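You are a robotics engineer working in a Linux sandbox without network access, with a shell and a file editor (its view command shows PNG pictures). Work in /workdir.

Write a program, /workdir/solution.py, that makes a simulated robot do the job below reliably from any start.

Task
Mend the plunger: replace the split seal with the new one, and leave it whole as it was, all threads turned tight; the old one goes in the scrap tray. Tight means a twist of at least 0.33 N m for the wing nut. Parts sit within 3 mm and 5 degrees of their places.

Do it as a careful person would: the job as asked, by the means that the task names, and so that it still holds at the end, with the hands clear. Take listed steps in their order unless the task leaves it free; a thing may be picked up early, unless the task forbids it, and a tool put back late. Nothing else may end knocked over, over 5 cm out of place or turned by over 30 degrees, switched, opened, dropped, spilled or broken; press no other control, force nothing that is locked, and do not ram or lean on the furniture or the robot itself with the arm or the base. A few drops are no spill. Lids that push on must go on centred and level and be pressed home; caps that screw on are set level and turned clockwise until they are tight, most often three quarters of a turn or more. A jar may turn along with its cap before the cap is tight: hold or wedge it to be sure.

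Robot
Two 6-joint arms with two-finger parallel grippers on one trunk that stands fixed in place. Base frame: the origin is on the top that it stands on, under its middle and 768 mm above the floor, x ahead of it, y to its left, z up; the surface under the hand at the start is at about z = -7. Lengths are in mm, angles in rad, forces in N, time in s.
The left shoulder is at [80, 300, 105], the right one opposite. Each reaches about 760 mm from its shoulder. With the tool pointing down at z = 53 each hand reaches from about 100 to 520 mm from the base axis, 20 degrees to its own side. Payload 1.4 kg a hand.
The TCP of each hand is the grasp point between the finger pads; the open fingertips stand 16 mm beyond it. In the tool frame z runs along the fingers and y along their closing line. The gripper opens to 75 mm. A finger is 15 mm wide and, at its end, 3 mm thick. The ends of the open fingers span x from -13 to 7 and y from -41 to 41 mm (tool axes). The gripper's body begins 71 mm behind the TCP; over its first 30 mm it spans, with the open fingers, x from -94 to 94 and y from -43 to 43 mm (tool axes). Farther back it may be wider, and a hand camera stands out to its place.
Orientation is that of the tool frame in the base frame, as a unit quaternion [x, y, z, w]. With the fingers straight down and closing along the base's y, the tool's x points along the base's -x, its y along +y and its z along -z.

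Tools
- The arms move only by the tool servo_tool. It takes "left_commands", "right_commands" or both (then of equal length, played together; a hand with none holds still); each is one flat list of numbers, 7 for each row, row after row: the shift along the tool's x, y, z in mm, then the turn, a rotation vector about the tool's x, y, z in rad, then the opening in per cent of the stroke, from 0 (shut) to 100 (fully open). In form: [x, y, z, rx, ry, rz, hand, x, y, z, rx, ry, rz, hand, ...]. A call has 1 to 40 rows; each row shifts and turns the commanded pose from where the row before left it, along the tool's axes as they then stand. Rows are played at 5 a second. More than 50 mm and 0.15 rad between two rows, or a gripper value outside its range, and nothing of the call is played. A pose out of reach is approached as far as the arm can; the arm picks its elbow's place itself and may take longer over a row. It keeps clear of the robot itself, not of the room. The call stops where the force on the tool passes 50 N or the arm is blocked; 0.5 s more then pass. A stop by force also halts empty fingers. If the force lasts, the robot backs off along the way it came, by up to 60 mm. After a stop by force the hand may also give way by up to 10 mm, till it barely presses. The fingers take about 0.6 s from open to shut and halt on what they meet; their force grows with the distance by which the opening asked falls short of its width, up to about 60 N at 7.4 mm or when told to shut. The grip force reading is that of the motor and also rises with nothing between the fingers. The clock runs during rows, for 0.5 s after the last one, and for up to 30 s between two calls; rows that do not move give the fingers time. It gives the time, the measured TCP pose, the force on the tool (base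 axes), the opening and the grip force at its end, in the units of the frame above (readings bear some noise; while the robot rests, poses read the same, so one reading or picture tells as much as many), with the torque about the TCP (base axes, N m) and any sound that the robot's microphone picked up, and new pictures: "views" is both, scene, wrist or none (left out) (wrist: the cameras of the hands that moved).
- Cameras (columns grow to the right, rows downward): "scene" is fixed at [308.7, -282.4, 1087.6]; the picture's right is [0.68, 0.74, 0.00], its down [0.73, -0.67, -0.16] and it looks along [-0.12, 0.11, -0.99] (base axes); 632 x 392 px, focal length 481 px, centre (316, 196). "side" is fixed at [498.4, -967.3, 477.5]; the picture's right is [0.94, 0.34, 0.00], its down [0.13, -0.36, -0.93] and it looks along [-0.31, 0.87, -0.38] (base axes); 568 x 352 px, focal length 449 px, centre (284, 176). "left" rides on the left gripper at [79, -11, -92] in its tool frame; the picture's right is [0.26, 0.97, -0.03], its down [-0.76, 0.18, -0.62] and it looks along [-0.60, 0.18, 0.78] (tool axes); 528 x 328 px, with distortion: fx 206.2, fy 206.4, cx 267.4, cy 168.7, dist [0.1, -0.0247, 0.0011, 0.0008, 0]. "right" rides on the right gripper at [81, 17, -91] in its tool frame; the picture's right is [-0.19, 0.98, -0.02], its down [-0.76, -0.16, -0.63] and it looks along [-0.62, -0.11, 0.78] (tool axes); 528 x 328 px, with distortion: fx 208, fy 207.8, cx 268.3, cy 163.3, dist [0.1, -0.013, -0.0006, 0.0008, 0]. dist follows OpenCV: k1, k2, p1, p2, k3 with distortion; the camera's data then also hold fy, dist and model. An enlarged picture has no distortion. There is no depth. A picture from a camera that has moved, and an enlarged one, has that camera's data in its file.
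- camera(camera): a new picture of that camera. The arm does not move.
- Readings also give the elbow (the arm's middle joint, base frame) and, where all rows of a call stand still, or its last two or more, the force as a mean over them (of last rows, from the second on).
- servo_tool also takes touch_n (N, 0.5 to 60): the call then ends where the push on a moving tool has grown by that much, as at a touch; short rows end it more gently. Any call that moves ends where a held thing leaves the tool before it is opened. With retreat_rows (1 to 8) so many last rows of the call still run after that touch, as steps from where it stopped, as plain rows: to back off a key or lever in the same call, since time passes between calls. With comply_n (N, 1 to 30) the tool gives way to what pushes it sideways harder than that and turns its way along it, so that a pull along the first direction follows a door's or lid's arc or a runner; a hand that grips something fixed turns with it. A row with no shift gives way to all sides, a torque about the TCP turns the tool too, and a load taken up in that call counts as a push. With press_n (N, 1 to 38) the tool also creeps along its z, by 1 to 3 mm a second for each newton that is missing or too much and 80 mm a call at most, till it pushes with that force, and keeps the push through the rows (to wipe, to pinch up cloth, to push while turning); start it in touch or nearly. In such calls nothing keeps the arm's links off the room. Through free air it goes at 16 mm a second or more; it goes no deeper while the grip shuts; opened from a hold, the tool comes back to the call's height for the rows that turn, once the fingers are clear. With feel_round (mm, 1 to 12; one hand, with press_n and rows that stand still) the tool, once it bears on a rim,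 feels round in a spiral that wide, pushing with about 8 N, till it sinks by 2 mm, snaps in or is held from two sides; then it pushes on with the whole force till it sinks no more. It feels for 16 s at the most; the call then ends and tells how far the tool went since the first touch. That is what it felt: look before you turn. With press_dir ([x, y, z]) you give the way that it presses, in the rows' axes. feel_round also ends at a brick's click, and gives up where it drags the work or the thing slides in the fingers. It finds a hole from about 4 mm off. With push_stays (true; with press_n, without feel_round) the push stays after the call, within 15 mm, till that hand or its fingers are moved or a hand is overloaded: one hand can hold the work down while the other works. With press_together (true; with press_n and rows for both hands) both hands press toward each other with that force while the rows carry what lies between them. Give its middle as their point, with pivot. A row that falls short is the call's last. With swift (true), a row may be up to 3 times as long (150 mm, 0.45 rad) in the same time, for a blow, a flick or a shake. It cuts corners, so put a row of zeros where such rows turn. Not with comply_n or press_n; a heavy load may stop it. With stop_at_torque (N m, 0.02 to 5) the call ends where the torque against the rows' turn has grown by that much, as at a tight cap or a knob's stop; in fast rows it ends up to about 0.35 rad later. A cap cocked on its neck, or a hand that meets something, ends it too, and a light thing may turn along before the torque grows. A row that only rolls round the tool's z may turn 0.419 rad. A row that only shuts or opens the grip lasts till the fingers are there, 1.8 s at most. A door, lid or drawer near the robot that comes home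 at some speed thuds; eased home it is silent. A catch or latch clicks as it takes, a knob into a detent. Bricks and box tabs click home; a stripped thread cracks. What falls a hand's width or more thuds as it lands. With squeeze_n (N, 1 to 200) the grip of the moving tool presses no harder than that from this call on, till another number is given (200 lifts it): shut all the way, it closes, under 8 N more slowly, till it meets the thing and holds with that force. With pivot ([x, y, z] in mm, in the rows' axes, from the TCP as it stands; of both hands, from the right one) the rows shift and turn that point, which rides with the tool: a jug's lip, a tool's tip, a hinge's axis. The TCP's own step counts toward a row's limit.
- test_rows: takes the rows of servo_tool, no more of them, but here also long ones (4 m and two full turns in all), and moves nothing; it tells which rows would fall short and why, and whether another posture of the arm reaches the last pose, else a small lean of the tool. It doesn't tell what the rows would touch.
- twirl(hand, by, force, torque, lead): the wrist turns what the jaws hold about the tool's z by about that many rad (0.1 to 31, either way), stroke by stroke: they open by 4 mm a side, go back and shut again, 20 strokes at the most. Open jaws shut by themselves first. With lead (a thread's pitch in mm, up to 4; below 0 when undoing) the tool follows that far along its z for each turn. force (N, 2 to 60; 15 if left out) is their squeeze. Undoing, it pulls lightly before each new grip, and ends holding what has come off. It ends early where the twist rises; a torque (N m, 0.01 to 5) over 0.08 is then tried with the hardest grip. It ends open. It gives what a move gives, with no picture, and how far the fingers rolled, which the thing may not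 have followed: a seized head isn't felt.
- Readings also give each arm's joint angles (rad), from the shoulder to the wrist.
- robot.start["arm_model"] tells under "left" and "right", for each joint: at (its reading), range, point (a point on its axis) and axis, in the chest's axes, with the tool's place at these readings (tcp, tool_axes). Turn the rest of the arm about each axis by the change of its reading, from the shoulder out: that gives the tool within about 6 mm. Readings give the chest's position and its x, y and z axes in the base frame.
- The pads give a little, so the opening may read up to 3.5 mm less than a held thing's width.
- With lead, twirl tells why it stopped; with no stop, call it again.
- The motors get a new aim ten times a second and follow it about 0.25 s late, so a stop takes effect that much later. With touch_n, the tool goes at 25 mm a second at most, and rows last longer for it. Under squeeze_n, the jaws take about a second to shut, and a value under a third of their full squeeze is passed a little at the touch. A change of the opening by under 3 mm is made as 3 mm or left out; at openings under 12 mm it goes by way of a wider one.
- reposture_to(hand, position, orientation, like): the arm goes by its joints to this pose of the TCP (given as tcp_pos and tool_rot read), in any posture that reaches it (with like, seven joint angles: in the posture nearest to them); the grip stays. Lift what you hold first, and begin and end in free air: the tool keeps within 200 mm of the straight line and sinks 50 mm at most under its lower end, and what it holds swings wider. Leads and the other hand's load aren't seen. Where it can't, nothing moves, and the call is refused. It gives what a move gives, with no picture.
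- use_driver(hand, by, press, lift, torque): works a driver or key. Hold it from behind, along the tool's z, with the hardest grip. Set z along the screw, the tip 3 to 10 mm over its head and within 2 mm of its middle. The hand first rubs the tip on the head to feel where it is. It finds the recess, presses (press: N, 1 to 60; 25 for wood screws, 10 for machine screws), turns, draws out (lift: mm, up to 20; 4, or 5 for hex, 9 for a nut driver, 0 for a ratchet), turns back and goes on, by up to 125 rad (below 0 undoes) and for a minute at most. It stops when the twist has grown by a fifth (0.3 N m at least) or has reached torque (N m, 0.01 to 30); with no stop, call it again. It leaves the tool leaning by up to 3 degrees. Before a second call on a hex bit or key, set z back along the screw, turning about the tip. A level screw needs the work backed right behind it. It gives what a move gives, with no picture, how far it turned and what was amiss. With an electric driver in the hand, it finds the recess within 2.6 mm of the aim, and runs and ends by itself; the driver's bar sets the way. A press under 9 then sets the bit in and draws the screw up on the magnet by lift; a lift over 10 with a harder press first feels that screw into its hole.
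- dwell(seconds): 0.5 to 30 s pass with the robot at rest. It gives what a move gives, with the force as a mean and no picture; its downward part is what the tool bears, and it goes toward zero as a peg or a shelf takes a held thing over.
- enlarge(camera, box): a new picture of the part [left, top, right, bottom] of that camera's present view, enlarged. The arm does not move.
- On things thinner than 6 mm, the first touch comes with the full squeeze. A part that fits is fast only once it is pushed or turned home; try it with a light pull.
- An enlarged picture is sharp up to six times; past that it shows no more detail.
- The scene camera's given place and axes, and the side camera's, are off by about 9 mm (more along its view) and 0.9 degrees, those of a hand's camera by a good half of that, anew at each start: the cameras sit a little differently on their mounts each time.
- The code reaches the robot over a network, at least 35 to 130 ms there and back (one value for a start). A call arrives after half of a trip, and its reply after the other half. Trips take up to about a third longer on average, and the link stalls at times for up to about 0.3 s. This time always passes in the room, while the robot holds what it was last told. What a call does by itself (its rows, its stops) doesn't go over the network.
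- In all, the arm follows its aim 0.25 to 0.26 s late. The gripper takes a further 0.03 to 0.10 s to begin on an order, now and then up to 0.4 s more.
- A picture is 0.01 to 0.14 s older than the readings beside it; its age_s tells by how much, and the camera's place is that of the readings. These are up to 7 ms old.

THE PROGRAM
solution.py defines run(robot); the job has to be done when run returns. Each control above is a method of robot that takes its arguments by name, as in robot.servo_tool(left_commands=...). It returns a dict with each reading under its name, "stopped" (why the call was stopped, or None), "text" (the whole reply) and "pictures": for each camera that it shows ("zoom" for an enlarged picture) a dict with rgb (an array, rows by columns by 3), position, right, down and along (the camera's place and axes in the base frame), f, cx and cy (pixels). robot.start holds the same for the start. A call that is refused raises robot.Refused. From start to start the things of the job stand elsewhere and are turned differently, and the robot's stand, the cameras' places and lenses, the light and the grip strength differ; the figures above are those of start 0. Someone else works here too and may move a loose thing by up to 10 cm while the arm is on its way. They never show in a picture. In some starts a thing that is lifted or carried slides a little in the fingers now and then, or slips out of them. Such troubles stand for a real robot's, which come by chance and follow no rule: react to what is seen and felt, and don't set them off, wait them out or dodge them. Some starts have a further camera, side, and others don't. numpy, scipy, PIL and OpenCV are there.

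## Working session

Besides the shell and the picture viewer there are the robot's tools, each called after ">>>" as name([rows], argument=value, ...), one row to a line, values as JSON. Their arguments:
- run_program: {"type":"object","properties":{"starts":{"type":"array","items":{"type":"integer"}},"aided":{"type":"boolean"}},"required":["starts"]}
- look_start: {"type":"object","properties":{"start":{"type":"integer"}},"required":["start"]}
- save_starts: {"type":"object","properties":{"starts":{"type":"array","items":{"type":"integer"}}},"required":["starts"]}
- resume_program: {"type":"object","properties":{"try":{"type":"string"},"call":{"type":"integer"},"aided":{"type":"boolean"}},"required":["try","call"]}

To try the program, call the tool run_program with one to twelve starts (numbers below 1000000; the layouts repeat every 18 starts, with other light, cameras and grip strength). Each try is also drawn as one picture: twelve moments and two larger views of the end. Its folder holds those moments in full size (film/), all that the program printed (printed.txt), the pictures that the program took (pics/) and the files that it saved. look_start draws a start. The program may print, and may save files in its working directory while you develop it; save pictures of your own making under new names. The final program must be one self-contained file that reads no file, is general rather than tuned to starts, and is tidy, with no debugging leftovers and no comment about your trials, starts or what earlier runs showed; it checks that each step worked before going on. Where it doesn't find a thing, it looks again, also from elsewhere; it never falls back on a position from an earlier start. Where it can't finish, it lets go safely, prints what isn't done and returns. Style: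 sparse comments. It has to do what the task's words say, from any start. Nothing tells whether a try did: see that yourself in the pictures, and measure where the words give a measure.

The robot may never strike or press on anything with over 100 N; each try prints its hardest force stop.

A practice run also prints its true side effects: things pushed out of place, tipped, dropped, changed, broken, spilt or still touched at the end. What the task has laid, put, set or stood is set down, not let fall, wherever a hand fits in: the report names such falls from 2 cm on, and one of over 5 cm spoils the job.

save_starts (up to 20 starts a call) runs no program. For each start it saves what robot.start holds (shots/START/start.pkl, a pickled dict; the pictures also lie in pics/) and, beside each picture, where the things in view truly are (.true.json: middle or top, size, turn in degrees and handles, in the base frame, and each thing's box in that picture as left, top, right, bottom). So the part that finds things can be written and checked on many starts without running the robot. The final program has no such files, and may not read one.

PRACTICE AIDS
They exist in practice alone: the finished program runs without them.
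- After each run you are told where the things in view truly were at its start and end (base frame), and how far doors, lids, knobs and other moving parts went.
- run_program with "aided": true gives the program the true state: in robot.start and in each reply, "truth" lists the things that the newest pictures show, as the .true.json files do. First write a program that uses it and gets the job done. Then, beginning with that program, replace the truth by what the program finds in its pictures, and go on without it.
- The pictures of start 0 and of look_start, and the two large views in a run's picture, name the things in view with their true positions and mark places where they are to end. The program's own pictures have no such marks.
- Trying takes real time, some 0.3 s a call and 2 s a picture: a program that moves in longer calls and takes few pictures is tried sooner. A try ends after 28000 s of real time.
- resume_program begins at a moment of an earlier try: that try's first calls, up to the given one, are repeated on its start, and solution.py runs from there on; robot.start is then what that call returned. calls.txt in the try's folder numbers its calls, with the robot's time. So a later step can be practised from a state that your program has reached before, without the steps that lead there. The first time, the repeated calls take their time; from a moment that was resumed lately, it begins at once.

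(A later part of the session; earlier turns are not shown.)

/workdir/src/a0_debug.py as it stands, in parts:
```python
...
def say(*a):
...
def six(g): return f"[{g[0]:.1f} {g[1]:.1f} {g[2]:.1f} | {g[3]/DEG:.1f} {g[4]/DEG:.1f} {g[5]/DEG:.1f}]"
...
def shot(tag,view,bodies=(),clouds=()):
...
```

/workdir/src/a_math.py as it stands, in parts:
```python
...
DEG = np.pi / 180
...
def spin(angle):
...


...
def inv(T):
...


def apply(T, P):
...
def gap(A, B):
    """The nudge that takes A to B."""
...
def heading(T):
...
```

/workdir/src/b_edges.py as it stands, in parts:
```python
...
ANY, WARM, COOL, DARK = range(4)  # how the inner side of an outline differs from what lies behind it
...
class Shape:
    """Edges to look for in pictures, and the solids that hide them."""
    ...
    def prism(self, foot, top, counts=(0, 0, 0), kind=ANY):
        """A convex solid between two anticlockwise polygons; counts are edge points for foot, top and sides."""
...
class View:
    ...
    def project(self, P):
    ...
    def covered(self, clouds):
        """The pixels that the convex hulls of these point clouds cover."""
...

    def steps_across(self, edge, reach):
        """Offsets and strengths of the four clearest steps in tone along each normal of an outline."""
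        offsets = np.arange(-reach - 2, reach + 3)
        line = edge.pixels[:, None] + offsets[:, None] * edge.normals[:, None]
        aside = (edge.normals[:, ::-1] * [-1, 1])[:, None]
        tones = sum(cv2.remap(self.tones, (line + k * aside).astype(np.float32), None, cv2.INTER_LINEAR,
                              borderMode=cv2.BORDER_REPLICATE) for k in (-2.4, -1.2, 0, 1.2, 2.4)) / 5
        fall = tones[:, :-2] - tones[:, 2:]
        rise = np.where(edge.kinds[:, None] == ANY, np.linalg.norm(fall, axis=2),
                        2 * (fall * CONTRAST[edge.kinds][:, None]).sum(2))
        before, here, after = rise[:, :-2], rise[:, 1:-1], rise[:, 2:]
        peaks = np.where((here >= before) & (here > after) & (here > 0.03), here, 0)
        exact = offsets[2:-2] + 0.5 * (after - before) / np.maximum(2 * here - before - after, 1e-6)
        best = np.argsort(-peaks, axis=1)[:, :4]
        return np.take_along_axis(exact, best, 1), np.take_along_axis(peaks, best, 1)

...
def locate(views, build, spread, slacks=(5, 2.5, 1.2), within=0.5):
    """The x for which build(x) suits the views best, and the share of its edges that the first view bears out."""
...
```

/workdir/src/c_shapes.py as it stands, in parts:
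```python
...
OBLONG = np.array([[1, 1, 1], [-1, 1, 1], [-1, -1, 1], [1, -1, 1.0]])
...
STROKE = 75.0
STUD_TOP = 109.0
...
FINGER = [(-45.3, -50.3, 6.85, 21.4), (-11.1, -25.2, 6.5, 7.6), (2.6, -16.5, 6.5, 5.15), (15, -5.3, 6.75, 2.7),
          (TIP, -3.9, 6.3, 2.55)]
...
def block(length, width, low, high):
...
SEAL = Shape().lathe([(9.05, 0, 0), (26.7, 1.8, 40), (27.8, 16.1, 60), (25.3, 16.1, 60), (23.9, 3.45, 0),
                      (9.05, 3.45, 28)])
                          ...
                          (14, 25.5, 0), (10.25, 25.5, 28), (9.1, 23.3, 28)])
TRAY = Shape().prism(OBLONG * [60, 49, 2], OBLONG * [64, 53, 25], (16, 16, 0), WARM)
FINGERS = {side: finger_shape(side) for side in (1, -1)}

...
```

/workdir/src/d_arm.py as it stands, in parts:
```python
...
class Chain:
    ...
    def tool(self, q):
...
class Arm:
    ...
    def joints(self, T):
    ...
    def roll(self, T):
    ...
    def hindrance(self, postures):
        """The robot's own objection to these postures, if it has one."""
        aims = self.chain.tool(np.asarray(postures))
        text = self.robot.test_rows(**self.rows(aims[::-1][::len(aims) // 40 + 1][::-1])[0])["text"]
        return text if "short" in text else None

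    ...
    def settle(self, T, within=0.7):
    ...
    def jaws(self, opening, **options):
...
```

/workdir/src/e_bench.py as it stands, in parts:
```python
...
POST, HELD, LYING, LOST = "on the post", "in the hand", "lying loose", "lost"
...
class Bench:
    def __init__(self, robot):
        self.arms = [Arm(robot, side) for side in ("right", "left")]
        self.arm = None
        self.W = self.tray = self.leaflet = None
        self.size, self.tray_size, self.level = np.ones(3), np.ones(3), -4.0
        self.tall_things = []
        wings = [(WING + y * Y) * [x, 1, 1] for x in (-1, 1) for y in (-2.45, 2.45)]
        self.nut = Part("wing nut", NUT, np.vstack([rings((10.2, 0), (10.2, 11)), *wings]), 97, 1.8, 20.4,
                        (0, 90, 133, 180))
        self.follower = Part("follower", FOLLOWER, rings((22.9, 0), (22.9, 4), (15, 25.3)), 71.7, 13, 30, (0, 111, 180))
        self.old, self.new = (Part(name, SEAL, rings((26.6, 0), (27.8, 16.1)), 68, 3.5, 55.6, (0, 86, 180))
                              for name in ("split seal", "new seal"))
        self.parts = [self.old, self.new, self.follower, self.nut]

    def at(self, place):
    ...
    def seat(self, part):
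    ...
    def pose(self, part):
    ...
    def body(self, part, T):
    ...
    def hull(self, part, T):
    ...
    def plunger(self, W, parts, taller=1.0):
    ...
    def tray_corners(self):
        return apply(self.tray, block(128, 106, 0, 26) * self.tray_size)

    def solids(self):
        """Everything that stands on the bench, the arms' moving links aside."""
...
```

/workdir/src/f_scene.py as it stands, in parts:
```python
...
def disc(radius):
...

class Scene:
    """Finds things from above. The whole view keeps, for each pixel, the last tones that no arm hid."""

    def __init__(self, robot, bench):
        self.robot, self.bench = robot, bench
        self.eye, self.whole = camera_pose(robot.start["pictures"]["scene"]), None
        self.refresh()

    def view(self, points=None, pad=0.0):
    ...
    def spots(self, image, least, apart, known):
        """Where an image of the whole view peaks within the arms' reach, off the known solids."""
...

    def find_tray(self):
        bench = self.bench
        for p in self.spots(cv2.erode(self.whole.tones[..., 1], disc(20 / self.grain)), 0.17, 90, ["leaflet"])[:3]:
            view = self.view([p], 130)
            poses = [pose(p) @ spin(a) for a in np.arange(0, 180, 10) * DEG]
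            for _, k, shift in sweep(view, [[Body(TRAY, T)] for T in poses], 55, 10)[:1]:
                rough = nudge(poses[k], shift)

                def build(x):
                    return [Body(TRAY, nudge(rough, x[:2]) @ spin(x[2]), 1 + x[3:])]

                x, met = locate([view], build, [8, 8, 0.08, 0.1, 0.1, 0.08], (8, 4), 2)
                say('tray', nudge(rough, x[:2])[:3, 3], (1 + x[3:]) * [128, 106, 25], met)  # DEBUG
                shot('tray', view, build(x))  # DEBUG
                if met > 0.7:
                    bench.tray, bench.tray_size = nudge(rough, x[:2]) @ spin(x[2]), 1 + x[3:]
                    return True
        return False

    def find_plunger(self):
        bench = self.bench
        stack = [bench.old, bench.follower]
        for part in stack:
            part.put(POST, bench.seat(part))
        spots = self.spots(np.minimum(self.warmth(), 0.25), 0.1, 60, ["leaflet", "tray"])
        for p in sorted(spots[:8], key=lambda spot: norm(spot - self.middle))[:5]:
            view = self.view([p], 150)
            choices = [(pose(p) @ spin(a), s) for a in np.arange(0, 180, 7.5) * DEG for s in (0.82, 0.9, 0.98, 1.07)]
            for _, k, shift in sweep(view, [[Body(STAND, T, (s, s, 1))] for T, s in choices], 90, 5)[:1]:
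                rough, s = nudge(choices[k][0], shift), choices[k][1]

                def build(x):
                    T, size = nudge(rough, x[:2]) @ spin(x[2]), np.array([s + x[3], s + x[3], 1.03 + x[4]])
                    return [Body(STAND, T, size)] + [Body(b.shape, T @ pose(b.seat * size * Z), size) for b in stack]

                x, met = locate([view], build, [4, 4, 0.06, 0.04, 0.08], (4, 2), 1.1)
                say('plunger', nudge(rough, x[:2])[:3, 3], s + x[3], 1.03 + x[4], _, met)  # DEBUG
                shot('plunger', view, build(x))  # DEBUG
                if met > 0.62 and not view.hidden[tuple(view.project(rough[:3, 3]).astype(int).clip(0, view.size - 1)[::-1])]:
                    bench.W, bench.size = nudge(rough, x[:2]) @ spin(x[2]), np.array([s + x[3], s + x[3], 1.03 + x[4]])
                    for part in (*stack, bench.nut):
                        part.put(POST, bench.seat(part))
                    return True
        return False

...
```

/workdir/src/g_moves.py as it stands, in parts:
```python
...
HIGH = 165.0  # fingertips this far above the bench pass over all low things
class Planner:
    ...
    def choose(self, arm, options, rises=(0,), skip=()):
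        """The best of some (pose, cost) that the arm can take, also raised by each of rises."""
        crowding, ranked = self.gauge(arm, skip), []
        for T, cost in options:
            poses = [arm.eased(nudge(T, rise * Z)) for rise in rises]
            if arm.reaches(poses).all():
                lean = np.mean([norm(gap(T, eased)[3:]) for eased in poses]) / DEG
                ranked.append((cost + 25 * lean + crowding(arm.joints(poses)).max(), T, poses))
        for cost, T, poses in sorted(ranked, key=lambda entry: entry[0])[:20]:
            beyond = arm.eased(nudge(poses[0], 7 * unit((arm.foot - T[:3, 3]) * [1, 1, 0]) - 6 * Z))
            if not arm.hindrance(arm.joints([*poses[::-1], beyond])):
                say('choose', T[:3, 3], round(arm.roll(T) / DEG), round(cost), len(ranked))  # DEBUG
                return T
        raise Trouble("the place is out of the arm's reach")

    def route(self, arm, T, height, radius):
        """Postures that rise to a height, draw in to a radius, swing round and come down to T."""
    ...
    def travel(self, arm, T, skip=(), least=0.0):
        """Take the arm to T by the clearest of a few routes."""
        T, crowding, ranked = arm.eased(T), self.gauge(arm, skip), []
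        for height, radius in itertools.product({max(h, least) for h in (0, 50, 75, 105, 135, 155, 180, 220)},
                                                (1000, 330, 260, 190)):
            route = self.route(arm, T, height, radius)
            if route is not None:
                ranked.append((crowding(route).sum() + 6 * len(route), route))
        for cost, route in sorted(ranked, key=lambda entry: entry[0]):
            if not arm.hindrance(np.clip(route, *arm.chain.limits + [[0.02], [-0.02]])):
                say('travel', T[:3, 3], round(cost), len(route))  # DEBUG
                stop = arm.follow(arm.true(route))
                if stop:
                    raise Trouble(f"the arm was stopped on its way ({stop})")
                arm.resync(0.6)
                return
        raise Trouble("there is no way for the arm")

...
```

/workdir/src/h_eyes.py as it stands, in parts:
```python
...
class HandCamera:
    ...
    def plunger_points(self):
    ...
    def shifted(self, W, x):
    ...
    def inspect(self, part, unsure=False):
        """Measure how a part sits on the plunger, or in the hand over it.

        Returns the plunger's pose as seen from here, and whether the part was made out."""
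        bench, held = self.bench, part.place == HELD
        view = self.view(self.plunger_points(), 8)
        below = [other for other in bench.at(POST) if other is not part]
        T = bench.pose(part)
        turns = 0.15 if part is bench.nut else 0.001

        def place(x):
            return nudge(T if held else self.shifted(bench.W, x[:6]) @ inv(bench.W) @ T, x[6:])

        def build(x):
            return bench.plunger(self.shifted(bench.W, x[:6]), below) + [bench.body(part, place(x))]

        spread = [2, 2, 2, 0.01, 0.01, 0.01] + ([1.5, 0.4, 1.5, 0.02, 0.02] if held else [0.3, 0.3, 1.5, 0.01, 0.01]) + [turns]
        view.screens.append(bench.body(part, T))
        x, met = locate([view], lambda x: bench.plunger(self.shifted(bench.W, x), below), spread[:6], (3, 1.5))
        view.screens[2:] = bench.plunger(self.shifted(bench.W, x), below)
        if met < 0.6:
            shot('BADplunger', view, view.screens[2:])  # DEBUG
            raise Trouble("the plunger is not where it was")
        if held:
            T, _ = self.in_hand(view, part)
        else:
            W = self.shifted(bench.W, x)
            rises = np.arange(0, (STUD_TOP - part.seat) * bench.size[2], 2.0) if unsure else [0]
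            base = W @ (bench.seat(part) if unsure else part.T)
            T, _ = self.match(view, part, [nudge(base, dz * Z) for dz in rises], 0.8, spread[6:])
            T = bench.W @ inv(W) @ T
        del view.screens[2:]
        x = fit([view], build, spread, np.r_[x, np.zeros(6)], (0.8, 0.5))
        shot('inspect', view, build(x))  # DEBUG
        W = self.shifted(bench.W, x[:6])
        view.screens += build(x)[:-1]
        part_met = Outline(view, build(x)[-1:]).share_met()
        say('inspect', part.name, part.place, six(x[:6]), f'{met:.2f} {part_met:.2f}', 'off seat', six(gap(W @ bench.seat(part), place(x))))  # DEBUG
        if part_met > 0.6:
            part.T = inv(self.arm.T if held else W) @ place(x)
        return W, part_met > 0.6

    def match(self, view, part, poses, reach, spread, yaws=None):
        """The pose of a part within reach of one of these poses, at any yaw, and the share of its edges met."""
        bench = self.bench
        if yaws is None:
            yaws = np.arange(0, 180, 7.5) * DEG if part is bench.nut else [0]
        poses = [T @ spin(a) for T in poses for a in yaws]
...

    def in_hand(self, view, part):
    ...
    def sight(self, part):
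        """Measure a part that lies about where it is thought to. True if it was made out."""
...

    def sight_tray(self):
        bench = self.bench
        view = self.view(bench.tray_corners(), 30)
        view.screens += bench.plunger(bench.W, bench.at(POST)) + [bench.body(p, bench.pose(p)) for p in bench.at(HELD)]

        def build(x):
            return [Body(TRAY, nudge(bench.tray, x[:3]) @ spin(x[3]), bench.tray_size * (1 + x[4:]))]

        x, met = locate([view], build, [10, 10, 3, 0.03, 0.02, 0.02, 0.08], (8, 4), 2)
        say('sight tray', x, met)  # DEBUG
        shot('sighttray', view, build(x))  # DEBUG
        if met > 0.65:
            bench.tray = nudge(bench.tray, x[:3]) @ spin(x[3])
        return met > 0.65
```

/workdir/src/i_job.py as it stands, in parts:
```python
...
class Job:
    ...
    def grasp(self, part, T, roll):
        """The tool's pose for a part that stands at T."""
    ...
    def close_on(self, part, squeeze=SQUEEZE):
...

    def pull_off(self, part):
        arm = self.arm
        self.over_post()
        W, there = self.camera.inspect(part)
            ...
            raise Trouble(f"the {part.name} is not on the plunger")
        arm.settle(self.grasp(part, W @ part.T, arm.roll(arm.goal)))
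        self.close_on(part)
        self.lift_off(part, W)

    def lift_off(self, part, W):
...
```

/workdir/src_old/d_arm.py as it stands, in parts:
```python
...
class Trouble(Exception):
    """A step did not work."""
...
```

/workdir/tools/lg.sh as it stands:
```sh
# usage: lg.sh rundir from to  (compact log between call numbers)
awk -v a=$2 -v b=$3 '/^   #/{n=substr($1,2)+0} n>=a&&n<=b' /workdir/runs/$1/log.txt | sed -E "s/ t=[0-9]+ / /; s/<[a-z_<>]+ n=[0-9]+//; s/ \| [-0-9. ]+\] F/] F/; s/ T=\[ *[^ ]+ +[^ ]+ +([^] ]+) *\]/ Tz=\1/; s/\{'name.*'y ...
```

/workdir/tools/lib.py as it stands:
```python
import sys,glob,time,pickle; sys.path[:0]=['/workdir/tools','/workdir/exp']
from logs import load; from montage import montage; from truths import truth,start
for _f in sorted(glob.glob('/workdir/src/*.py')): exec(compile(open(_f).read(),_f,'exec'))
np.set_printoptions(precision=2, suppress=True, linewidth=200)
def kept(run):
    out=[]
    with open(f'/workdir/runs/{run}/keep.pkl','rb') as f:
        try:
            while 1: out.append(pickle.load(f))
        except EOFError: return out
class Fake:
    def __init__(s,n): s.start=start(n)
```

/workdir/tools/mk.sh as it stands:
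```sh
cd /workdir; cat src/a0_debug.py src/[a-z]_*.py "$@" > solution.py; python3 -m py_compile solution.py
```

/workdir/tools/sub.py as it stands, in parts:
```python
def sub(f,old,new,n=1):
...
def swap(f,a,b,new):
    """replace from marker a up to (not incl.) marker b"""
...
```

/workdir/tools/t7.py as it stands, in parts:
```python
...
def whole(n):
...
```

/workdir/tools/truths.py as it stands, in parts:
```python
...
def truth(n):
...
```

View /tmp/m.png

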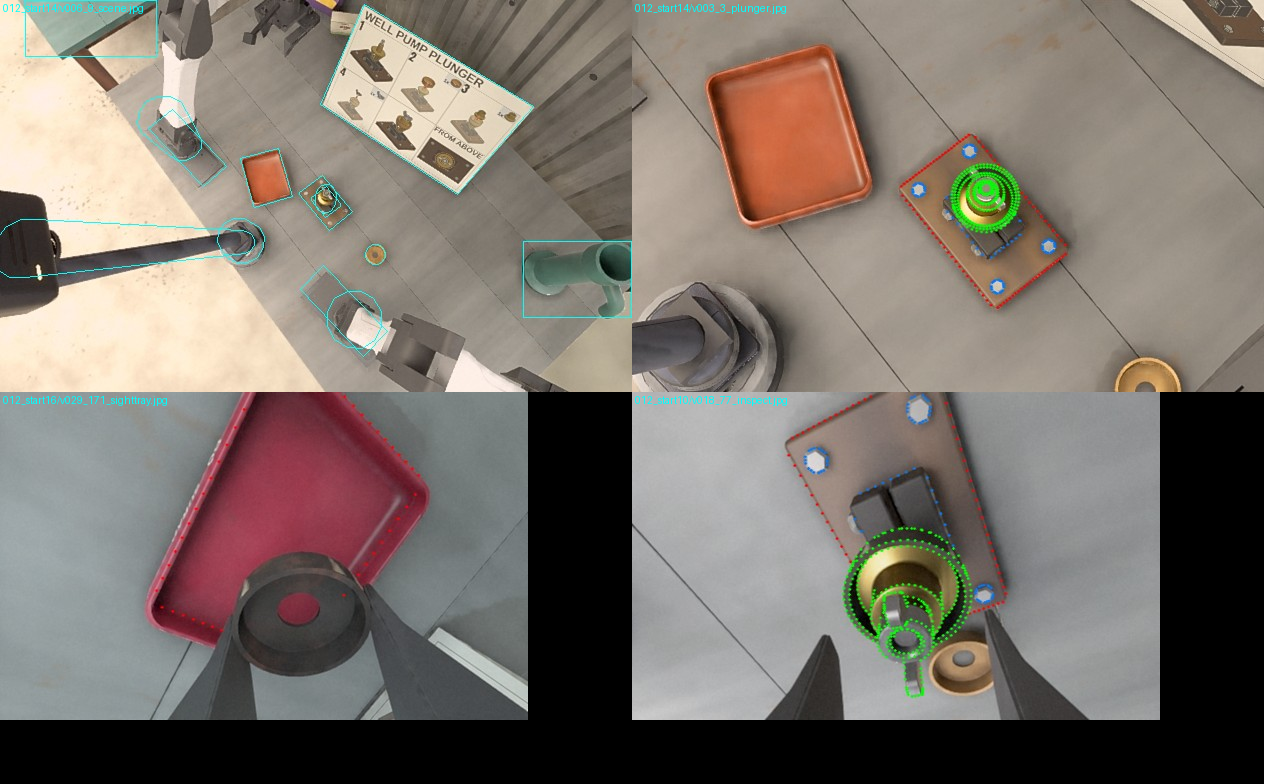

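```bash
cd /workdir && grep -v '^   #' runs/012_start16/log.txt | head -24 | cut -c1-200; cat tools/t7.py tools/truths.py; python3 -c "
import sys; sys.path.insert(0,'tools')
from truths import truth
for k,v in truth(16).items(): print(k,v)
" | cut -c1-330
```

```text
leaflet 0.8442668657378413 [459.73  31.43  -1.53 470.26   0.4  250.1 ]
STEP find the things
tray [278.96 244.11  -4.  ] [131.25 101.03  24.95] 0.984375
plunger [248.04 -13.23  -4.  ] 0.987915520855855 1.0452721353495926 0.8680494287814474 0.8759398496240601
new seal [ 191.54 -205.15   -4.  ] [ 0.17 -0.03 -0.  ] 0.9942528735632183
STEP measure the plunger
choose [226.12 -46.69 177.  ] 0 100 15
travel [225.5  -47.62 176.96] 96 16
fingers [-3.0 -3.5 2.1 | -0.4 0.0 0.3] 0.9072847682119205
study [16.1 -3.9 10.4 | 2.3 -1.5 -1.2] 0.9787732871255614 0.8634361233480177
learnt [ 0.36  0.55  0.75  1.32 -0.06 -0.37] [254.76 -27.5   -3.52] [1.   1.   0.99] 1.4209614106492459
choose [254.76 -27.5  139.38] 75 0 15
travel [254.76 -27.5  139.38] 78 13
study [-0.3 0.6 1.2 | 0.3 -0.2 0.0] 0.9845787296647884 0.7990970654627539
learnt [ 0.34  0.72  0.88  1.31 -0.04 -0.52] [254.29 -28.4   -2.46] [0.99 0.99 0.98] 2.06661802617849
choose [254.29 -28.4  138.89] -75 0 15
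travel [254.29 -28.4  138.89] 150 25
study [-0.6 0.1 -1.9 | -0.1 0.2 -0.2] 0.9894269146273007 0.7870967741935484
learnt [ 0.33  0.63  0.82  1.37 -0.03 -0.69] [254.41 -28.36  -2.98] [1.   1.   0.99] 5.4739731992515575
choose [254.41 -28.36 139.28] 0 0 15
travel [254.41 -28.36 139.28] 78 13
study [-1.4 0.3 -0.2 | 0.1 0.2 0.2] 0.9875762819586138 0.851528384279476
learnt [ 0.29  0.48  0.91  1.42  0.01 -0.92] [254.14 -28.99  -2.89] [1.   1.   0.99] 6.891268432828708
STEP take the wing nut off
exec(open('/workdir/tools/lib.py').read())
say=lambda *a: print(*a,end=' ')
def whole(n):
    R=Fake(n); p=R.start['pictures']['scene']; v=View(p,camera_pose(p)); m=np.zeros(v.hidden.shape,np.uint8)
    for side in ('left','right'):
        a=Arm(R,side); (C,),r=a.balls(a.q,a.width)
        for c,rr in zip(C,r): cv2.circle(m,tuple(np.rint(v.project(c)).astype(int).tolist()),int((rr+15)/v.grain(c)),1,-1)
    v.hidden=m>0; G=v.ground(0); mid=(np.abs(G[...,0]-250)<200)&(np.abs(G[...,1])<350)&~v.hidden
    v.tones-=np.median(v.tones[mid],0); return v
if __name__=='__main__':
  ims=[]
  for n in range(36):
    v=whole(n); t=time.time(); print(n,end=' '); L=find_leaflet(v,-4); print(round(time.time()-t,1))
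    v.rgb=v.rgb.copy(); v.rgb[v.hidden]//=2; ims.append(cv2.resize(draw(v,clouds=[] if L is None else [L]),None,fx=.5,fy=.5,interpolation=cv2.INTER_AREA))
  montage(ims,'view/m.png',6)
import json,glob,pickle,sys
import numpy as np
def truth(n):
    T={}
    for f in glob.glob(f'/workdir/shots/{n}/pics/*.true.json'):
        for t in json.load(open(f))['things']: T[t['name']]=t
    return T
def start(n): return pickle.load(open(f'/workdir/shots/{n}/start.pkl','rb'))
if __name__=='__main__':
  for n in map(int,sys.argv[1:]):
    T=truth(n); s=start(n)
    print(n,list(s['pictures']),'scene',s['pictures']['scene']['position'],s['pictures']['scene']['f'],s['pictures']['scene']['rgb'].shape, s['left_tcp_pos'],s['right_tcp_pos'])
    for k in ['wing nut','brass follower','split seal','new seal','scrap tray','leaflet']:
        t=T.get(k)
        if t: print('    ',k,[int(v) for v in t['centre']],[int(v) for v in t['size']],t['yaw'],t['tilt'],t['foot_top_z'])
    print('     other',[(k,[int(v) for v in t.get('centre',t.get('top'))]) for k,t in T.items() if k not in ['wing nut','brass follower','split seal','new seal','scrap tray','leaflet','pump scrap']])
new seal {'name': 'new seal', 'centre': [205.0, -226.0, 6.0], 'size': [56.0, 55.0, 17.0], 'yaw': 170.0, 'tilt': 0, 'foot_top_z': [-3.0, 14.0]}
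brass follower {'name': 'brass follower', 'centre': [265.0, -31.0, 82.0], 'size': [46.0, 43.0, 25.0], 'yaw': -87.0, 'tilt': 0, 'foot_top_z': [69.0, 94.0]}
wing nut {'name': 'wing nut', 'centre': [265.0, -31.0, 105.0], 'size': [44.0, 19.0, 20.0], 'yaw': 68.0, 'tilt': 0, 'foot_top_z': [95.0, 114.0]}
split seal {'name': 'split seal', 'centre': [265.0, -31.0, 74.0], 'size': [56.0, 55.0, 17.0], 'yaw': -87.0, 'tilt': 0, 'foot_top_z': [65.0, 82.0]}
pump scrap {'name': 'pump scrap', 'top': [306.0, 236.0, 2.0], 'size': [138.0, 109.0], 'yaw': -89.0}
scrap tray {'name': 'scrap tray', 'centre': [306.0, 236.0, 11.0], 'size': [145.0, 116.0, 27.0], 'yaw': -89.0, 'tilt': 0, 'foot_top_z': [-3.0, 24.0], 'box': [87, -17, 306, 69]}
soap box {'name': 'soap box', 'centre': [714.0, 347.0, 28.0], 'size': [92.0, 36.0, 61.0], 'yaw': -41.0, 'tilt': 0, 'foot_top_z': [-3.0, 58.0], 'box': [205, 224, 255, 272]}
leaflet {'name': 'leaflet', 'centre': [591.0, 18.0, 132.0], 'size': [474.0, 218.0, 269.0], 'yaw': -88.0, 'tilt': 0, 'foot_top_z': [-3.0, 267.0], 'box': [-36, 85, 202, 340]}
pump barrel {'name': 'pump barrel', 'centre': [690.0, -442.0, 140.0], 'size': [182.0, 123.0, 286.0], 'yaw': 175.0, 'tilt': 0, 'foot_top_z': [-3.0, 283.0]}
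mosquito coil box {'name': 'mosquito coil box', 'centre': [719.0, 523.0, 62.0], 'size': [128.0, 36.0, 129.0], 'yaw': -46.0, 'tilt': 0, 'foot_top_z': [-3.0, 126.0], 'box': [278, 247, 359, 322]}
```

```bash
cd /workdir && python3 tools/montage.py /tmp/m.png 2 1 runs/012_start16/v001_1_scene.jpg runs/012_start16/v002_2_tray.jpg runs/012_start14/v002_2_tray.jpg runs/012_start10/v002_2_tray.jpg; python3 tools/truths.py 10 14 | grep tray
```

```text
     scrap tray [226, 89, 9] [132, 114, 25] -3.0 0 [-4.0, 21.0]
     scrap tray [158, 85, 6] [127, 104, 21] -118.0 0 [-5.0, 16.0]
```

View /tmp/m.png

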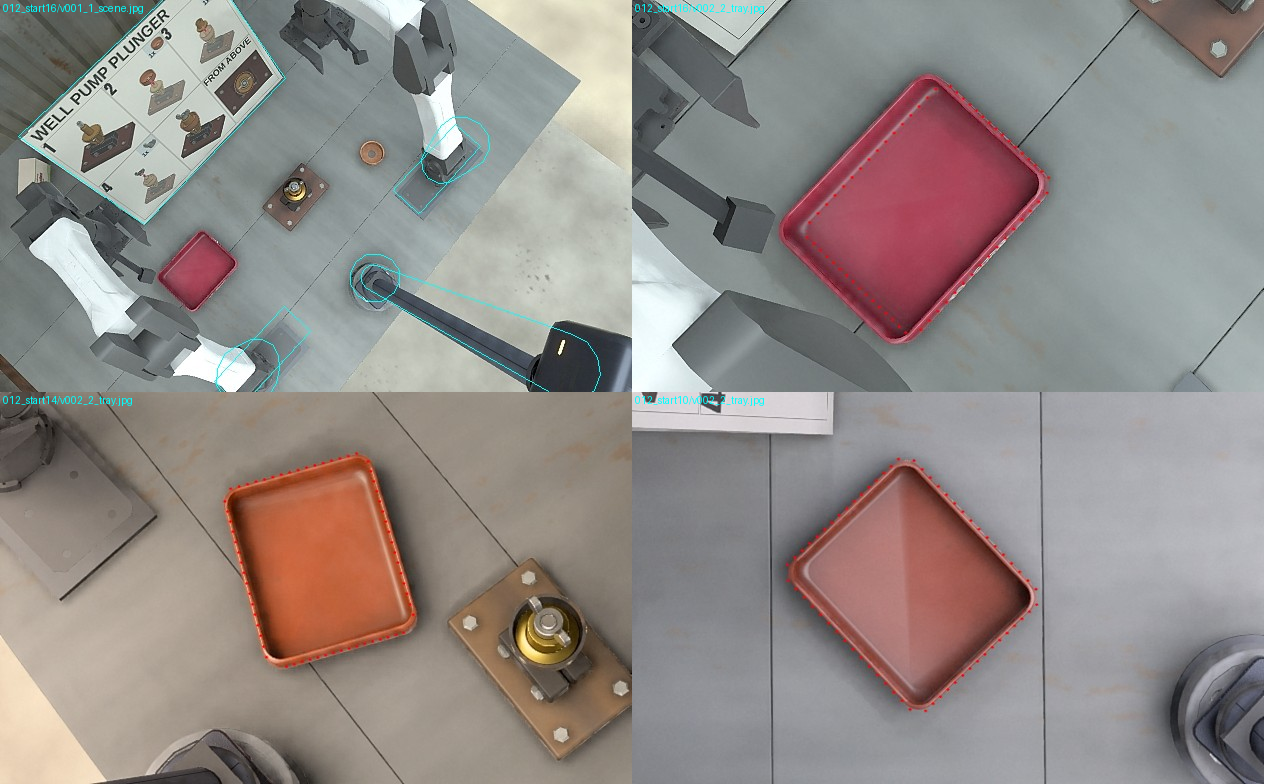

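```bash
cd /workdir && cat > /tmp/e.py <<'EOF'
import sys; sys.path.insert(0,'tools')
from sub import *
sub('c_shapes.py','''TRAY = Shape().prism(OBLONG * [60, 49, 2], OBLONG * [64, 53, 25], (16, 16, 0), WARM)\n''','')
sub('b_edges.py','''    def steps_across(self''','''    def sample(self, image, P):
        """An image of this view at a grid of points; zero where they are out of sight."""
        image = np.where(self.hidden, 0, image).astype(np.float32)
        return cv2.remap(image, self.project(P).astype(np.float32), None, cv2.INTER_LINEAR, borderValue=0)

    def steps_across(self''')
sub('f_scene.py','''class Scene:''','''def find_tray(view, p, sizes):
    """The pose and size of the red oblong near p, or None."""
    redness = view.tones[..., 1] - np.percentile(view.tones[..., 1], 25)
    evidence, cell = np.clip((redness - 0.17) / 0.05, -1, 1), 3
    grid = np.dstack([*np.mgrid[-64:64, -64:64] + 0.5, np.zeros((128, 128))]) * cell
    found = []
    for yaw in np.arange(0, 180, 3) * DEG:
        T = pose(p) @ spin(yaw)
        total = cv2.integral(np.minimum(*(view.sample(evidence, apply(T, grid + z * Z)) for z in (5, 23))))
        for size in sizes:
            m, n = np.rint(np.divide(size, cell)).astype(int)
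            sums = total[m:, n:] - total[m:, :-n] - total[:-m, n:] + total[:-m, :-n]
            corner = np.argwhere(sums > sums.max() - 5).mean(0)
            found.append((sums.max(), T @ pose([*(corner + [m / 2, n / 2] - 64) * cell, 0]), size))
    score, T, size = max(found, key=lambda entry: entry[0])
    say('tray', T[:3, 3], heading(T) / DEG, size, score * cell ** 2 / np.prod(size))  # DEBUG
    shot('tray', view, clouds=[apply(T, block(*size, 0, 25))])  # DEBUG
    return (T, size) if score * cell ** 2 > 0.5 * np.prod(size) else None


class Scene:''')
swap('f_scene.py','''    def find_tray(self):''','''    def find_plunger''','''    def find_tray(self):
        bench = self.bench
        sizes = list(itertools.product(range(105, 160, 3), range(87, 135, 3)))
        for p in self.spots(cv2.erode(self.whole.tones[..., 1], disc(20 / self.grain)), 0.17, 90, ["leaflet"])[:3]:
            view = self.view([p], 150)
            found = find_tray(view, p, sizes)
            if found and view.hidden[view.covered([apply(found[0], block(*found[1], 0, 25))])].mean() < 0.15:
                bench.tray, bench.tray_size = found
                return True
        return False

''')
sub('e_bench.py','''np.ones(3), np.ones(3), -4.0''','''np.ones(3), None, -4.0''')
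sub('e_bench.py','''block(128, 106, 0, 26) * self.tray_size''','''block(*self.tray_size, 0, 28)''')
swap('h_eyes.py','''    def sight_tray''',None,'''    def sight_tray(self):
        arm, bench = self.arm, self.bench
        view = self.view()
        blades = [[(x, side * (arm.width / 2 + y), z) for z, back, front, thick in FINGER for x in (back, front)
                   for y in (0, thick)] for side in (1, -1)]
        view.hidden = view.covered([apply(arm.T, blade) for blade in blades]
                                   + [bench.hull(part, bench.pose(part)) for part in bench.at(HELD)]
                                   + [solid.corners for solid in bench.solids() if solid.name == "plunger"])
        found = find_tray(view, bench.tray[:3, 3], [bench.tray_size])
        if found:
            bench.tray = found[0]
        return bool(found)
''')
sub('g_moves.py','''            if not arm.hindrance(arm.joints([*poses[::-1], beyond])):''','''            route = self.route(arm, poses[-1], HIGH, 260)
            if route is not None and not arm.hindrance([*route[::len(route) // 30 + 1], *arm.joints([*poses[::-1], beyond])]):''')
sub('g_moves.py','''arm.hindrance(np.clip(route, *arm.chain.limits + [[0.02], [-0.02]]))''','''arm.hindrance(route)''')
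sub('d_arm.py','''aims = self.chain.tool(np.asarray(postures))''','''aims = self.chain.tool(np.clip(postures, *self.chain.limits + [[0.02], [-0.02]]))''')
sub('e_bench.py','''71.7, 13, 30''','''71.7, 14.5, 30''')
sub('i_job.py','''        arm.settle(self.grasp(part, W @ part.T, arm.roll(arm.goal)))
        self.close_on(part)
        self.lift_off(part, W)
''','''        self.grip_on_post(part, W)
        self.lift_off(part, W)

    def grip_on_post(self, part, W):
        arm = self.arm
        arm.jaws(min(part.width * self.bench.size[0] + (16 if part.shape is SEAL else 9), STROKE))
        arm.settle(self.grasp(part, W @ part.T, arm.roll(arm.goal)))
        self.close_on(part)
''')
sub('i_job.py','''    def pull_off(self, part):
        arm = self.arm
''','''    def pull_off(self, part):
''')
sub('i_job.py','''            arm.settle(self.grasp(part, W @ part.T, arm.roll(arm.goal)))
            self.close_on(part, 60)
''','''            self.grip_on_post(part, W)
''')
swap('h_eyes.py','''        bench, held = self.bench, part.place == HELD''','''    def match(''','''        bench, held = self.bench, part.place == HELD
        view = self.view(self.plunger_points(), 8)
        below = [other for other in bench.at(POST) if other is not part]
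        view.screens.append(bench.body(part, bench.pose(part)))
        x, met = locate([view], lambda x: bench.plunger(self.shifted(bench.W, x), below), [2, 2, 2, 0.01, 0.01, 0.01], (3, 1.5))
        W = self.shifted(bench.W, x)
        view.screens[2:] = bench.plunger(W, below)
        if met < 0.6:
            shot('BADplunger', view, view.screens[2:])  # DEBUG
            raise Trouble("the plunger is not where it was")
        T, part_met = self.in_hand(view, part) if held else self.on_post(view, part, W, unsure)
        shot('inspect', view, view.screens[2:] + [bench.body(part, T)])  # DEBUG
        say('inspect', part.name, part.place, six(x[:6]), f'{met:.2f} {part_met:.2f}', 'off seat', six(gap(W @ bench.seat(part), T)))  # DEBUG
        if part_met > 0.6:
            part.T = inv(self.arm.T if held else W) @ T
        return W, part_met > 0.6

    def on_post(self, view, part, W, unsure):
        bench = self.bench
        heights = np.arange(part.seat, STUD_TOP, 2) * bench.size[2] if unsure else [part.T[2, 3]]
        turns = 0.15 if part is bench.nut else 0.001
        T, _ = self.match(view, part, [W @ pose(z * Z) for z in heights], 0.8, [0.3, 0.3, 1.5, 0.01, 0.01, turns])
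        T = inv(W) @ T

        def place(x):
            return W @ pose((T[2, 3] + x[0]) * Z) @ spin(heading(T) + x[1])

        x, met = locate([view], lambda x: [bench.body(part, place(x))], [2, turns], (1.5, 0.8), 0.6)
        return place(x), met

''')
EOF
python3 /tmp/e.py && sh tools/mk.sh
```

```text
(no output)
```

>>> run_program(starts=[14,16,10], aided=true)

```text
start 14: the program ran to its end; ended at 376 s after 208 calls; force stops 0; side effects: pump cup old is still touched; picture: runs/013_start14/film.png
truly, at the start (base frame, mm): new seal middle [215.0, -244.0, 3.0], turned -107.0 degrees; brass follower middle [220.0, -67.0, 70.0], turned -96.0 degrees; wing nut middle [220.0, -67.0, 90.0], turned -96.0 degrees; split seal middle [220.0, -67.0, 63.0], turned -96.0 degrees; pump scrap top [158.0, 85.0, -1.0], turned -118.0 degrees; soap box middle [618.0, 258.0, 22.0], turned -52.0 degrees; leaflet middle [534.0, -60.0, 116.0], turned -80.0 degrees; pump barrel middle [464.0, -580.0, 118.0], turned -123.0 degrees; mosquito coil box middle [664.0, 386.0, 13.0], turned -78.0 degrees; scrap tray middle [158.0, 85.0, 6.0], turned -118.0 degrees
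truly, at the end (base frame, mm): new seal middle [215.0, -244.0, 3.0], turned -107.0 degrees; brass follower middle [326.0, -319.0, 6.0], turned -110.0 degrees; wing nut middle [335.0, -220.0, 4.0], turned 16.0 degrees; split seal middle [221.0, -67.0, 99.0], turned -96.0 degrees; pump scrap top [158.0, 85.0, -1.0], turned -118.0 degrees; scrap tray middle [158.0, 85.0, 6.0], turned -118.0 degrees; soap box middle [618.0, 258.0, 22.0], turned -52.0 degrees; mosquito coil box middle [664.0, 386.0, 13.0], turned -78.0 degrees; leaflet middle [534.0, -60.0, 116.0], turned -80.0 degrees
Not done: put the split seal in the scrap tray. Reason: the split seal does not come off.

start 16: the program crashed; ended at 294 s after 171 calls; force stops 0; side effects: pump cup old is still touched; picture: runs/013_start16/film.png
truly, at the start (base frame, mm): new seal middle [205.0, -226.0, 6.0], turned 170.0 degrees; brass follower middle [265.0, -31.0, 82.0], turned -87.0 degrees; wing nut middle [265.0, -31.0, 105.0], turned 68.0 degrees; split seal middle [265.0, -31.0, 74.0], turned -87.0 degrees; pump scrap top [306.0, 236.0, 2.0], turned -89.0 degrees; scrap tray middle [306.0, 236.0, 11.0], turned -89.0 degrees; soap box middle [714.0, 347.0, 28.0], turned -41.0 degrees; leaflet middle [591.0, 18.0, 132.0], turned -88.0 degrees; pump barrel middle [690.0, -442.0, 140.0], turned 175.0 degrees; mosquito coil box middle [719.0, 523.0, 62.0], turned -46.0 degrees
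truly, at the end (base frame, mm): new seal middle [205.0, -226.0, 6.0], turned 170.0 degrees; brass follower middle [137.0, -39.0, 10.0], turned -66.0 degrees; wing nut middle [332.0, -227.0, 7.0], turned 15.0 degrees; split seal middle [265.0, -31.0, 125.0], turned -88.0 degrees; pump scrap top [306.0, 236.0, 2.0], turned -89.0 degrees; scrap tray middle [306.0, 236.0, 11.0], turned -89.0 degrees; leaflet middle [591.0, 18.0, 132.0], turned -88.0 degrees
Traceback (most recent call last):
  File "solution.py", line 1736, in run
    step()
    ~~~~^^
  File "solution.py", line 1728, in <lambda>
    ("put the split seal in the scrap tray", lambda: job.discard(bench.old)),
                                                     ~~~~~~~~~~~^^^^^^^^^^^
  File "solution.py", line 1713, in discard
    self.scrap(part)
    ~~~~~~~~~~^^^^^^
  File "solution.py", line 1526, in scrap
    long_side = bench.tray[:3, int(np.argmax(bench.tray_size[:2] * [128, 106]))]
                                             ~~~~~~~~~~~~~~~~~~~~^~~~~~~~~~~~
TypeError: can't multiply sequence by non-int of type 'list'

start 10: the program ran to its end; ended at 272 s after 161 calls; force stops 0; side effects: none; picture: runs/013_start10/film.png
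truly, at the start (base frame, mm): new seal middle [366.0, -232.0, 4.0], turned 133.0 degrees; brass follower middle [294.0, -154.0, 78.0], turned -46.0 degrees; wing nut middle [294.0, -154.0, 102.0], turned 113.0 degrees; split seal middle [294.0, -154.0, 70.0], turned -46.0 degrees; pump scrap top [226.0, 89.0, 0.0], turned -3.0 degrees; soap box middle [407.0, 404.0, 48.0], turned -112.0 degrees; scrap tray middle [226.0, 89.0, 9.0], turned -3.0 degrees; leaflet middle [555.0, -41.0, 129.0], turned -48.0 degrees; mosquito coil box middle [238.0, 596.0, 16.0], turned -38.0 degrees
truly, at the end (base frame, mm): new seal middle [366.0, -232.0, 4.0], turned 133.0 degrees; brass follower middle [143.0, -62.0, 8.0], turned -7.0 degrees; wing nut middle [331.0, -354.0, 6.0], turned 168.0 degrees; split seal middle [295.0, -154.0, 76.0], turned -46.0 degrees; pump scrap top [226.0, 89.0, 0.0], turned -3.0 degrees; soap box middle [407.0, 404.0, 48.0], turned -112.0 degrees; scrap tray middle [226.0, 89.0, 9.0], turned -3.0 degrees; leaflet middle [555.0, -41.0, 129.0], turned -48.0 degrees; mosquito coil box middle [238.0, 596.0, 16.0], turned -38.0 degrees
Not done: put the split seal in the scrap tray. Reason: the split seal is not on the plunger.
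```

```bash
cd /workdir && tail -16 runs/013_start14/log.txt | cut -c1-230; echo; sh tools/lg.sh 013_start10 138 161 200; ls runs/013_start10/v*jpg | tail -3;  python3 tools/montage.py /tmp/m.png 2 1 $(ls runs/013_start10/v*jpg | tail -4) $(ls runs/013_start14/v*jpg | tail -2)
```

```text
   #194 t=357 lower<release n=2 p=[ 330.5 -318.7   22.5] roll=45 err=[1.4 0.6 5.4 | -0.1 -0.1 -0.0] F=[0.8 0.3 3.2] T=[0.02 0.   0.  ] w=24.4 g=33.4   
   #195 t=358 rise<lower n=1 p=[ 330.2 -318.8   22.7] roll=45 err=[1.1 0.5 1.7 | -0.1 -0.1 -0.0] F=[ 0.8  0.  -0.6] T=[-0.02  0.01  0.  ] w=24.4 g=34.1   
   #196 t=359 jaws<release n=2 p=[ 330.2 -318.7   22.7] roll=45 err=[1.1 0.6 1.7 | -0.1 -0.1 -0.0] F=[ 0.  -0.2  0.4] T=[ 0.   -0.01  0.01] w=36.4 g=0.1   
   #197 t=361 rise<release n=6 p=[ 330.5 -318.3   51.6] roll=45 err=[1.3 1.0 -0.9 | -0.1 0.3 -0.1] F=[-0.7 -0.2 -1.2] T=[ 0.   -0.02 -0.02] w=36.4 g=0.0   
sight follower [ 330.1  -319.3    -6.51] [-0.6 -0.8 -0.4 | -0.5 0.5 0.0] 0.96
STEP put the split seal in the scrap tray
choose [226.54 -65.42 113.45] 0 0 15
travel [226.54 -65.42 113.45] 114 19
   #201 t=366 travel<over_post n=19 p=[227.9 -63.5 115.5] roll=-0 err=[1.4 1.9 2.0 | 0.4 -0.2 -0.0] F=[-1.1 -0.7 -1.1] T=[ 0.03 -0.06  0.01] w=75.0 g=0.0   
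inspect split seal on the post [-0.1 -0.3 0.2 | -0.1 0.1 0.0] 0.92 0.98 off seat [0.0 0.0 0.0 | 0.0 0.0 0.0]
   #203 t=368 jaws<grip_on_post n=2 p=[228.4 -64.1 115.5] roll=0 err=[1.0 0.3 0.9 | -0.1 -0.1 0.1] F=[-0.9 -1.   0.2] T=[ 0.   -0.02  0.  ] w=64.0 g=0.0   
   #204 t=369 settle<grip_on_post n=5 p=[226.3 -65.9  75.7] roll=0 err=[-0.2 -0.1 1.2 | -0.0 -0.2 0.1] F=[-0.1 -0.3  0.8] T=[-0.01  0.01 -0.01] w=64.0 g=0.0   
   #205 t=370 settle<grip_on_post n=1 p=[226.6 -65.9  75.2] roll=0 err=[0.1 -0.0 0.6 | 0.0 -0.2 -0.0] F=[-2.6 -1.4 -0.7] T=[0.01 0.   0.  ] w=64.0 g=0.0   
   #206 t=372 jaws<close_on n=2 p=[226.3 -65.6  73.7] roll=0 err=[-0.2 0.3 -0.9 | -0.3 0.1 0.1] F=[-0.6  0.4  0.7] T=[-0.06 -0.01  0.  ] w=46.4 g=33.1 {'squeeze_n': 40.0}  
   #207 t=376 rise<lift_off n=15 p=[227.1 -65.8 114.9] roll=0 err=[0.6 0.1 -3.6 | -0.3 0.2 -0.1] F=[ 0.2  0.  -0.8] T=[ 0.02 -0.04 -0.01] w=46.4 g=32.2   
held split seal [-1.3 0.4 -22.7 | 0.4 0.4 30.0] 0.94

 #139 jaws p=[ 289.2 -155.9 124.8] roll=0 err=[-0.0 -0.4 -0.6] F=[0.8 0.2 0.3] Tz=0.01 w=37.0 g=0.0 
 #140 settle p=[ 287.6 -155.5 98.8] roll=0 err=[-0.4 -0.4 1.2] F=[2.1 0.3 1.5] Tz=-0.02 w=37.0 g=0.1 
 #141 settle p=[ 287.5 -155.5 96.7] roll=0 err=[-0.6 -0.3 -1.0] F=[-3.7 -2.6 -1.8] Tz=0.06 w=37.0 g=0.0 
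 #142 settle p=[ 288.1 -155.5 97.2] roll=0 err=[0.1 -0.4 -0.4] F=[-3.2 -2.4 -1.8] Tz=0. w=37.0 g=0.0 
 #143 jaws p=[ 288.2 -155.2 97.3] roll=0 err=[0.1 -0.1 -0.3] F=[-0.6 -0.1 0. ] Tz=0.02 w=27.0 g=40.5 {'squeeze_n': 40.0} 
 #144 rise p=[ 289.1 -154.6 137.3] roll=-0 err=[1.0 0.6 -4.0] F=[ 0. -0.3 -1.4] Tz=0.01 w=26.8 g=40.0 
 #145 rise p=[ 289.1 -155. 141.5] roll=0 err=[1.0 0.2 -3.5] F=[-0.1 -0.8 -1.5] Tz=0.02 w=26.8 g=39.6 
held follower [0.1 0.0 -30.2 | 0.6 0.4 101.4] 0.94
choose [137.12 -62.65 28.44] 0 313 60
park room [89.86 81.35 75.02 77.72 96.72 77.16 96.61 93.74 72.71 88.77 77.03 93.13]
travel [137.12 -62.65 53.44] 130 16
 #149 travel p=[137.4 -63.1 51.1] roll=0 err=[0.2 -0.4 -2.3] F=[-0.4 -1.6 -0.9] Tz=0.01 w=26.8 g=39.9 
 #150 lower p=[137.2 -61.5 36.1] roll=0 err=[0.1 1.2 0.7] F=[ 1. 0.1 -0.2] Tz=0.01 w=26.8 g=40.0 
 #151 settle p=[137.5 -61.7 36.2] roll=0 err=[0.4 1.0 0.8] F=[-0.2 0.3 -1.4] Tz=0.02 w=26.8 g=39.8 
 #152 lower p=[137.2 -61.7 29.7] roll=-0 err=[0.0 1.0 4.3] F=[0.4 0.8 3. ] Tz=-0.02 w=26.8 g=40.0 
 #153 lower p=[137. -61.6 29.6] roll=0 err=[-0.1 1.0 8.2] F=[1.6 1. 5.7] Tz=0.05 w=26.8 g=39.7 
 #154 rise p=[137.3 -62. 29.8] roll=0 err=[0.1 0.7 1.7] F=[ 0.7 -1.2 1.2] Tz=-0.01 w=26.8 g=39.7 
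 #155 jaws p=[137.4 -61.9 29.9] roll=0 err=[0.2 0.8 1.8] F=[0.2 0.5 0.2] Tz=0.03 w=38.8 g=0.0 
 #156 rise p=[137. -63.2 58.4] roll=0 err=[-0.2 -0.6 -2.2] F=[-0.1 -0.8 -0.6] Tz=0.02 w=38.8 g=0.1 
sight follower [138.07 -61.91 -1.05] [0.5 -0.4 -0.7 | 0.1 0.5 0.0] 0.97
STEP put the split seal in the scrap tray
choose [ 288.76 -155.43 125.37] 0 0 15
travel [ 288.76 -155.43 125.37] 90 15
 #160 travel p=[ 288.8 -154.3 125.9] roll=0 err=[-0.1 1.2 0.5] F=[-1.4 -1.2 -0.7] Tz=0.04 w=74.8 g=0.0 
inspect split seal on the post [0.2 -0.7 -0.2 | 0.2 -0.0 -0.2] 0.88 0.56 off seat [-0.0 -0.0 5.5 | 0.0 0.0 -0.0]
runs/013_start10/v027_146_held.jpg
runs/013_start10/v028_157_sight.jpg
runs/013_start10/v029_161_inspect.jpg
```

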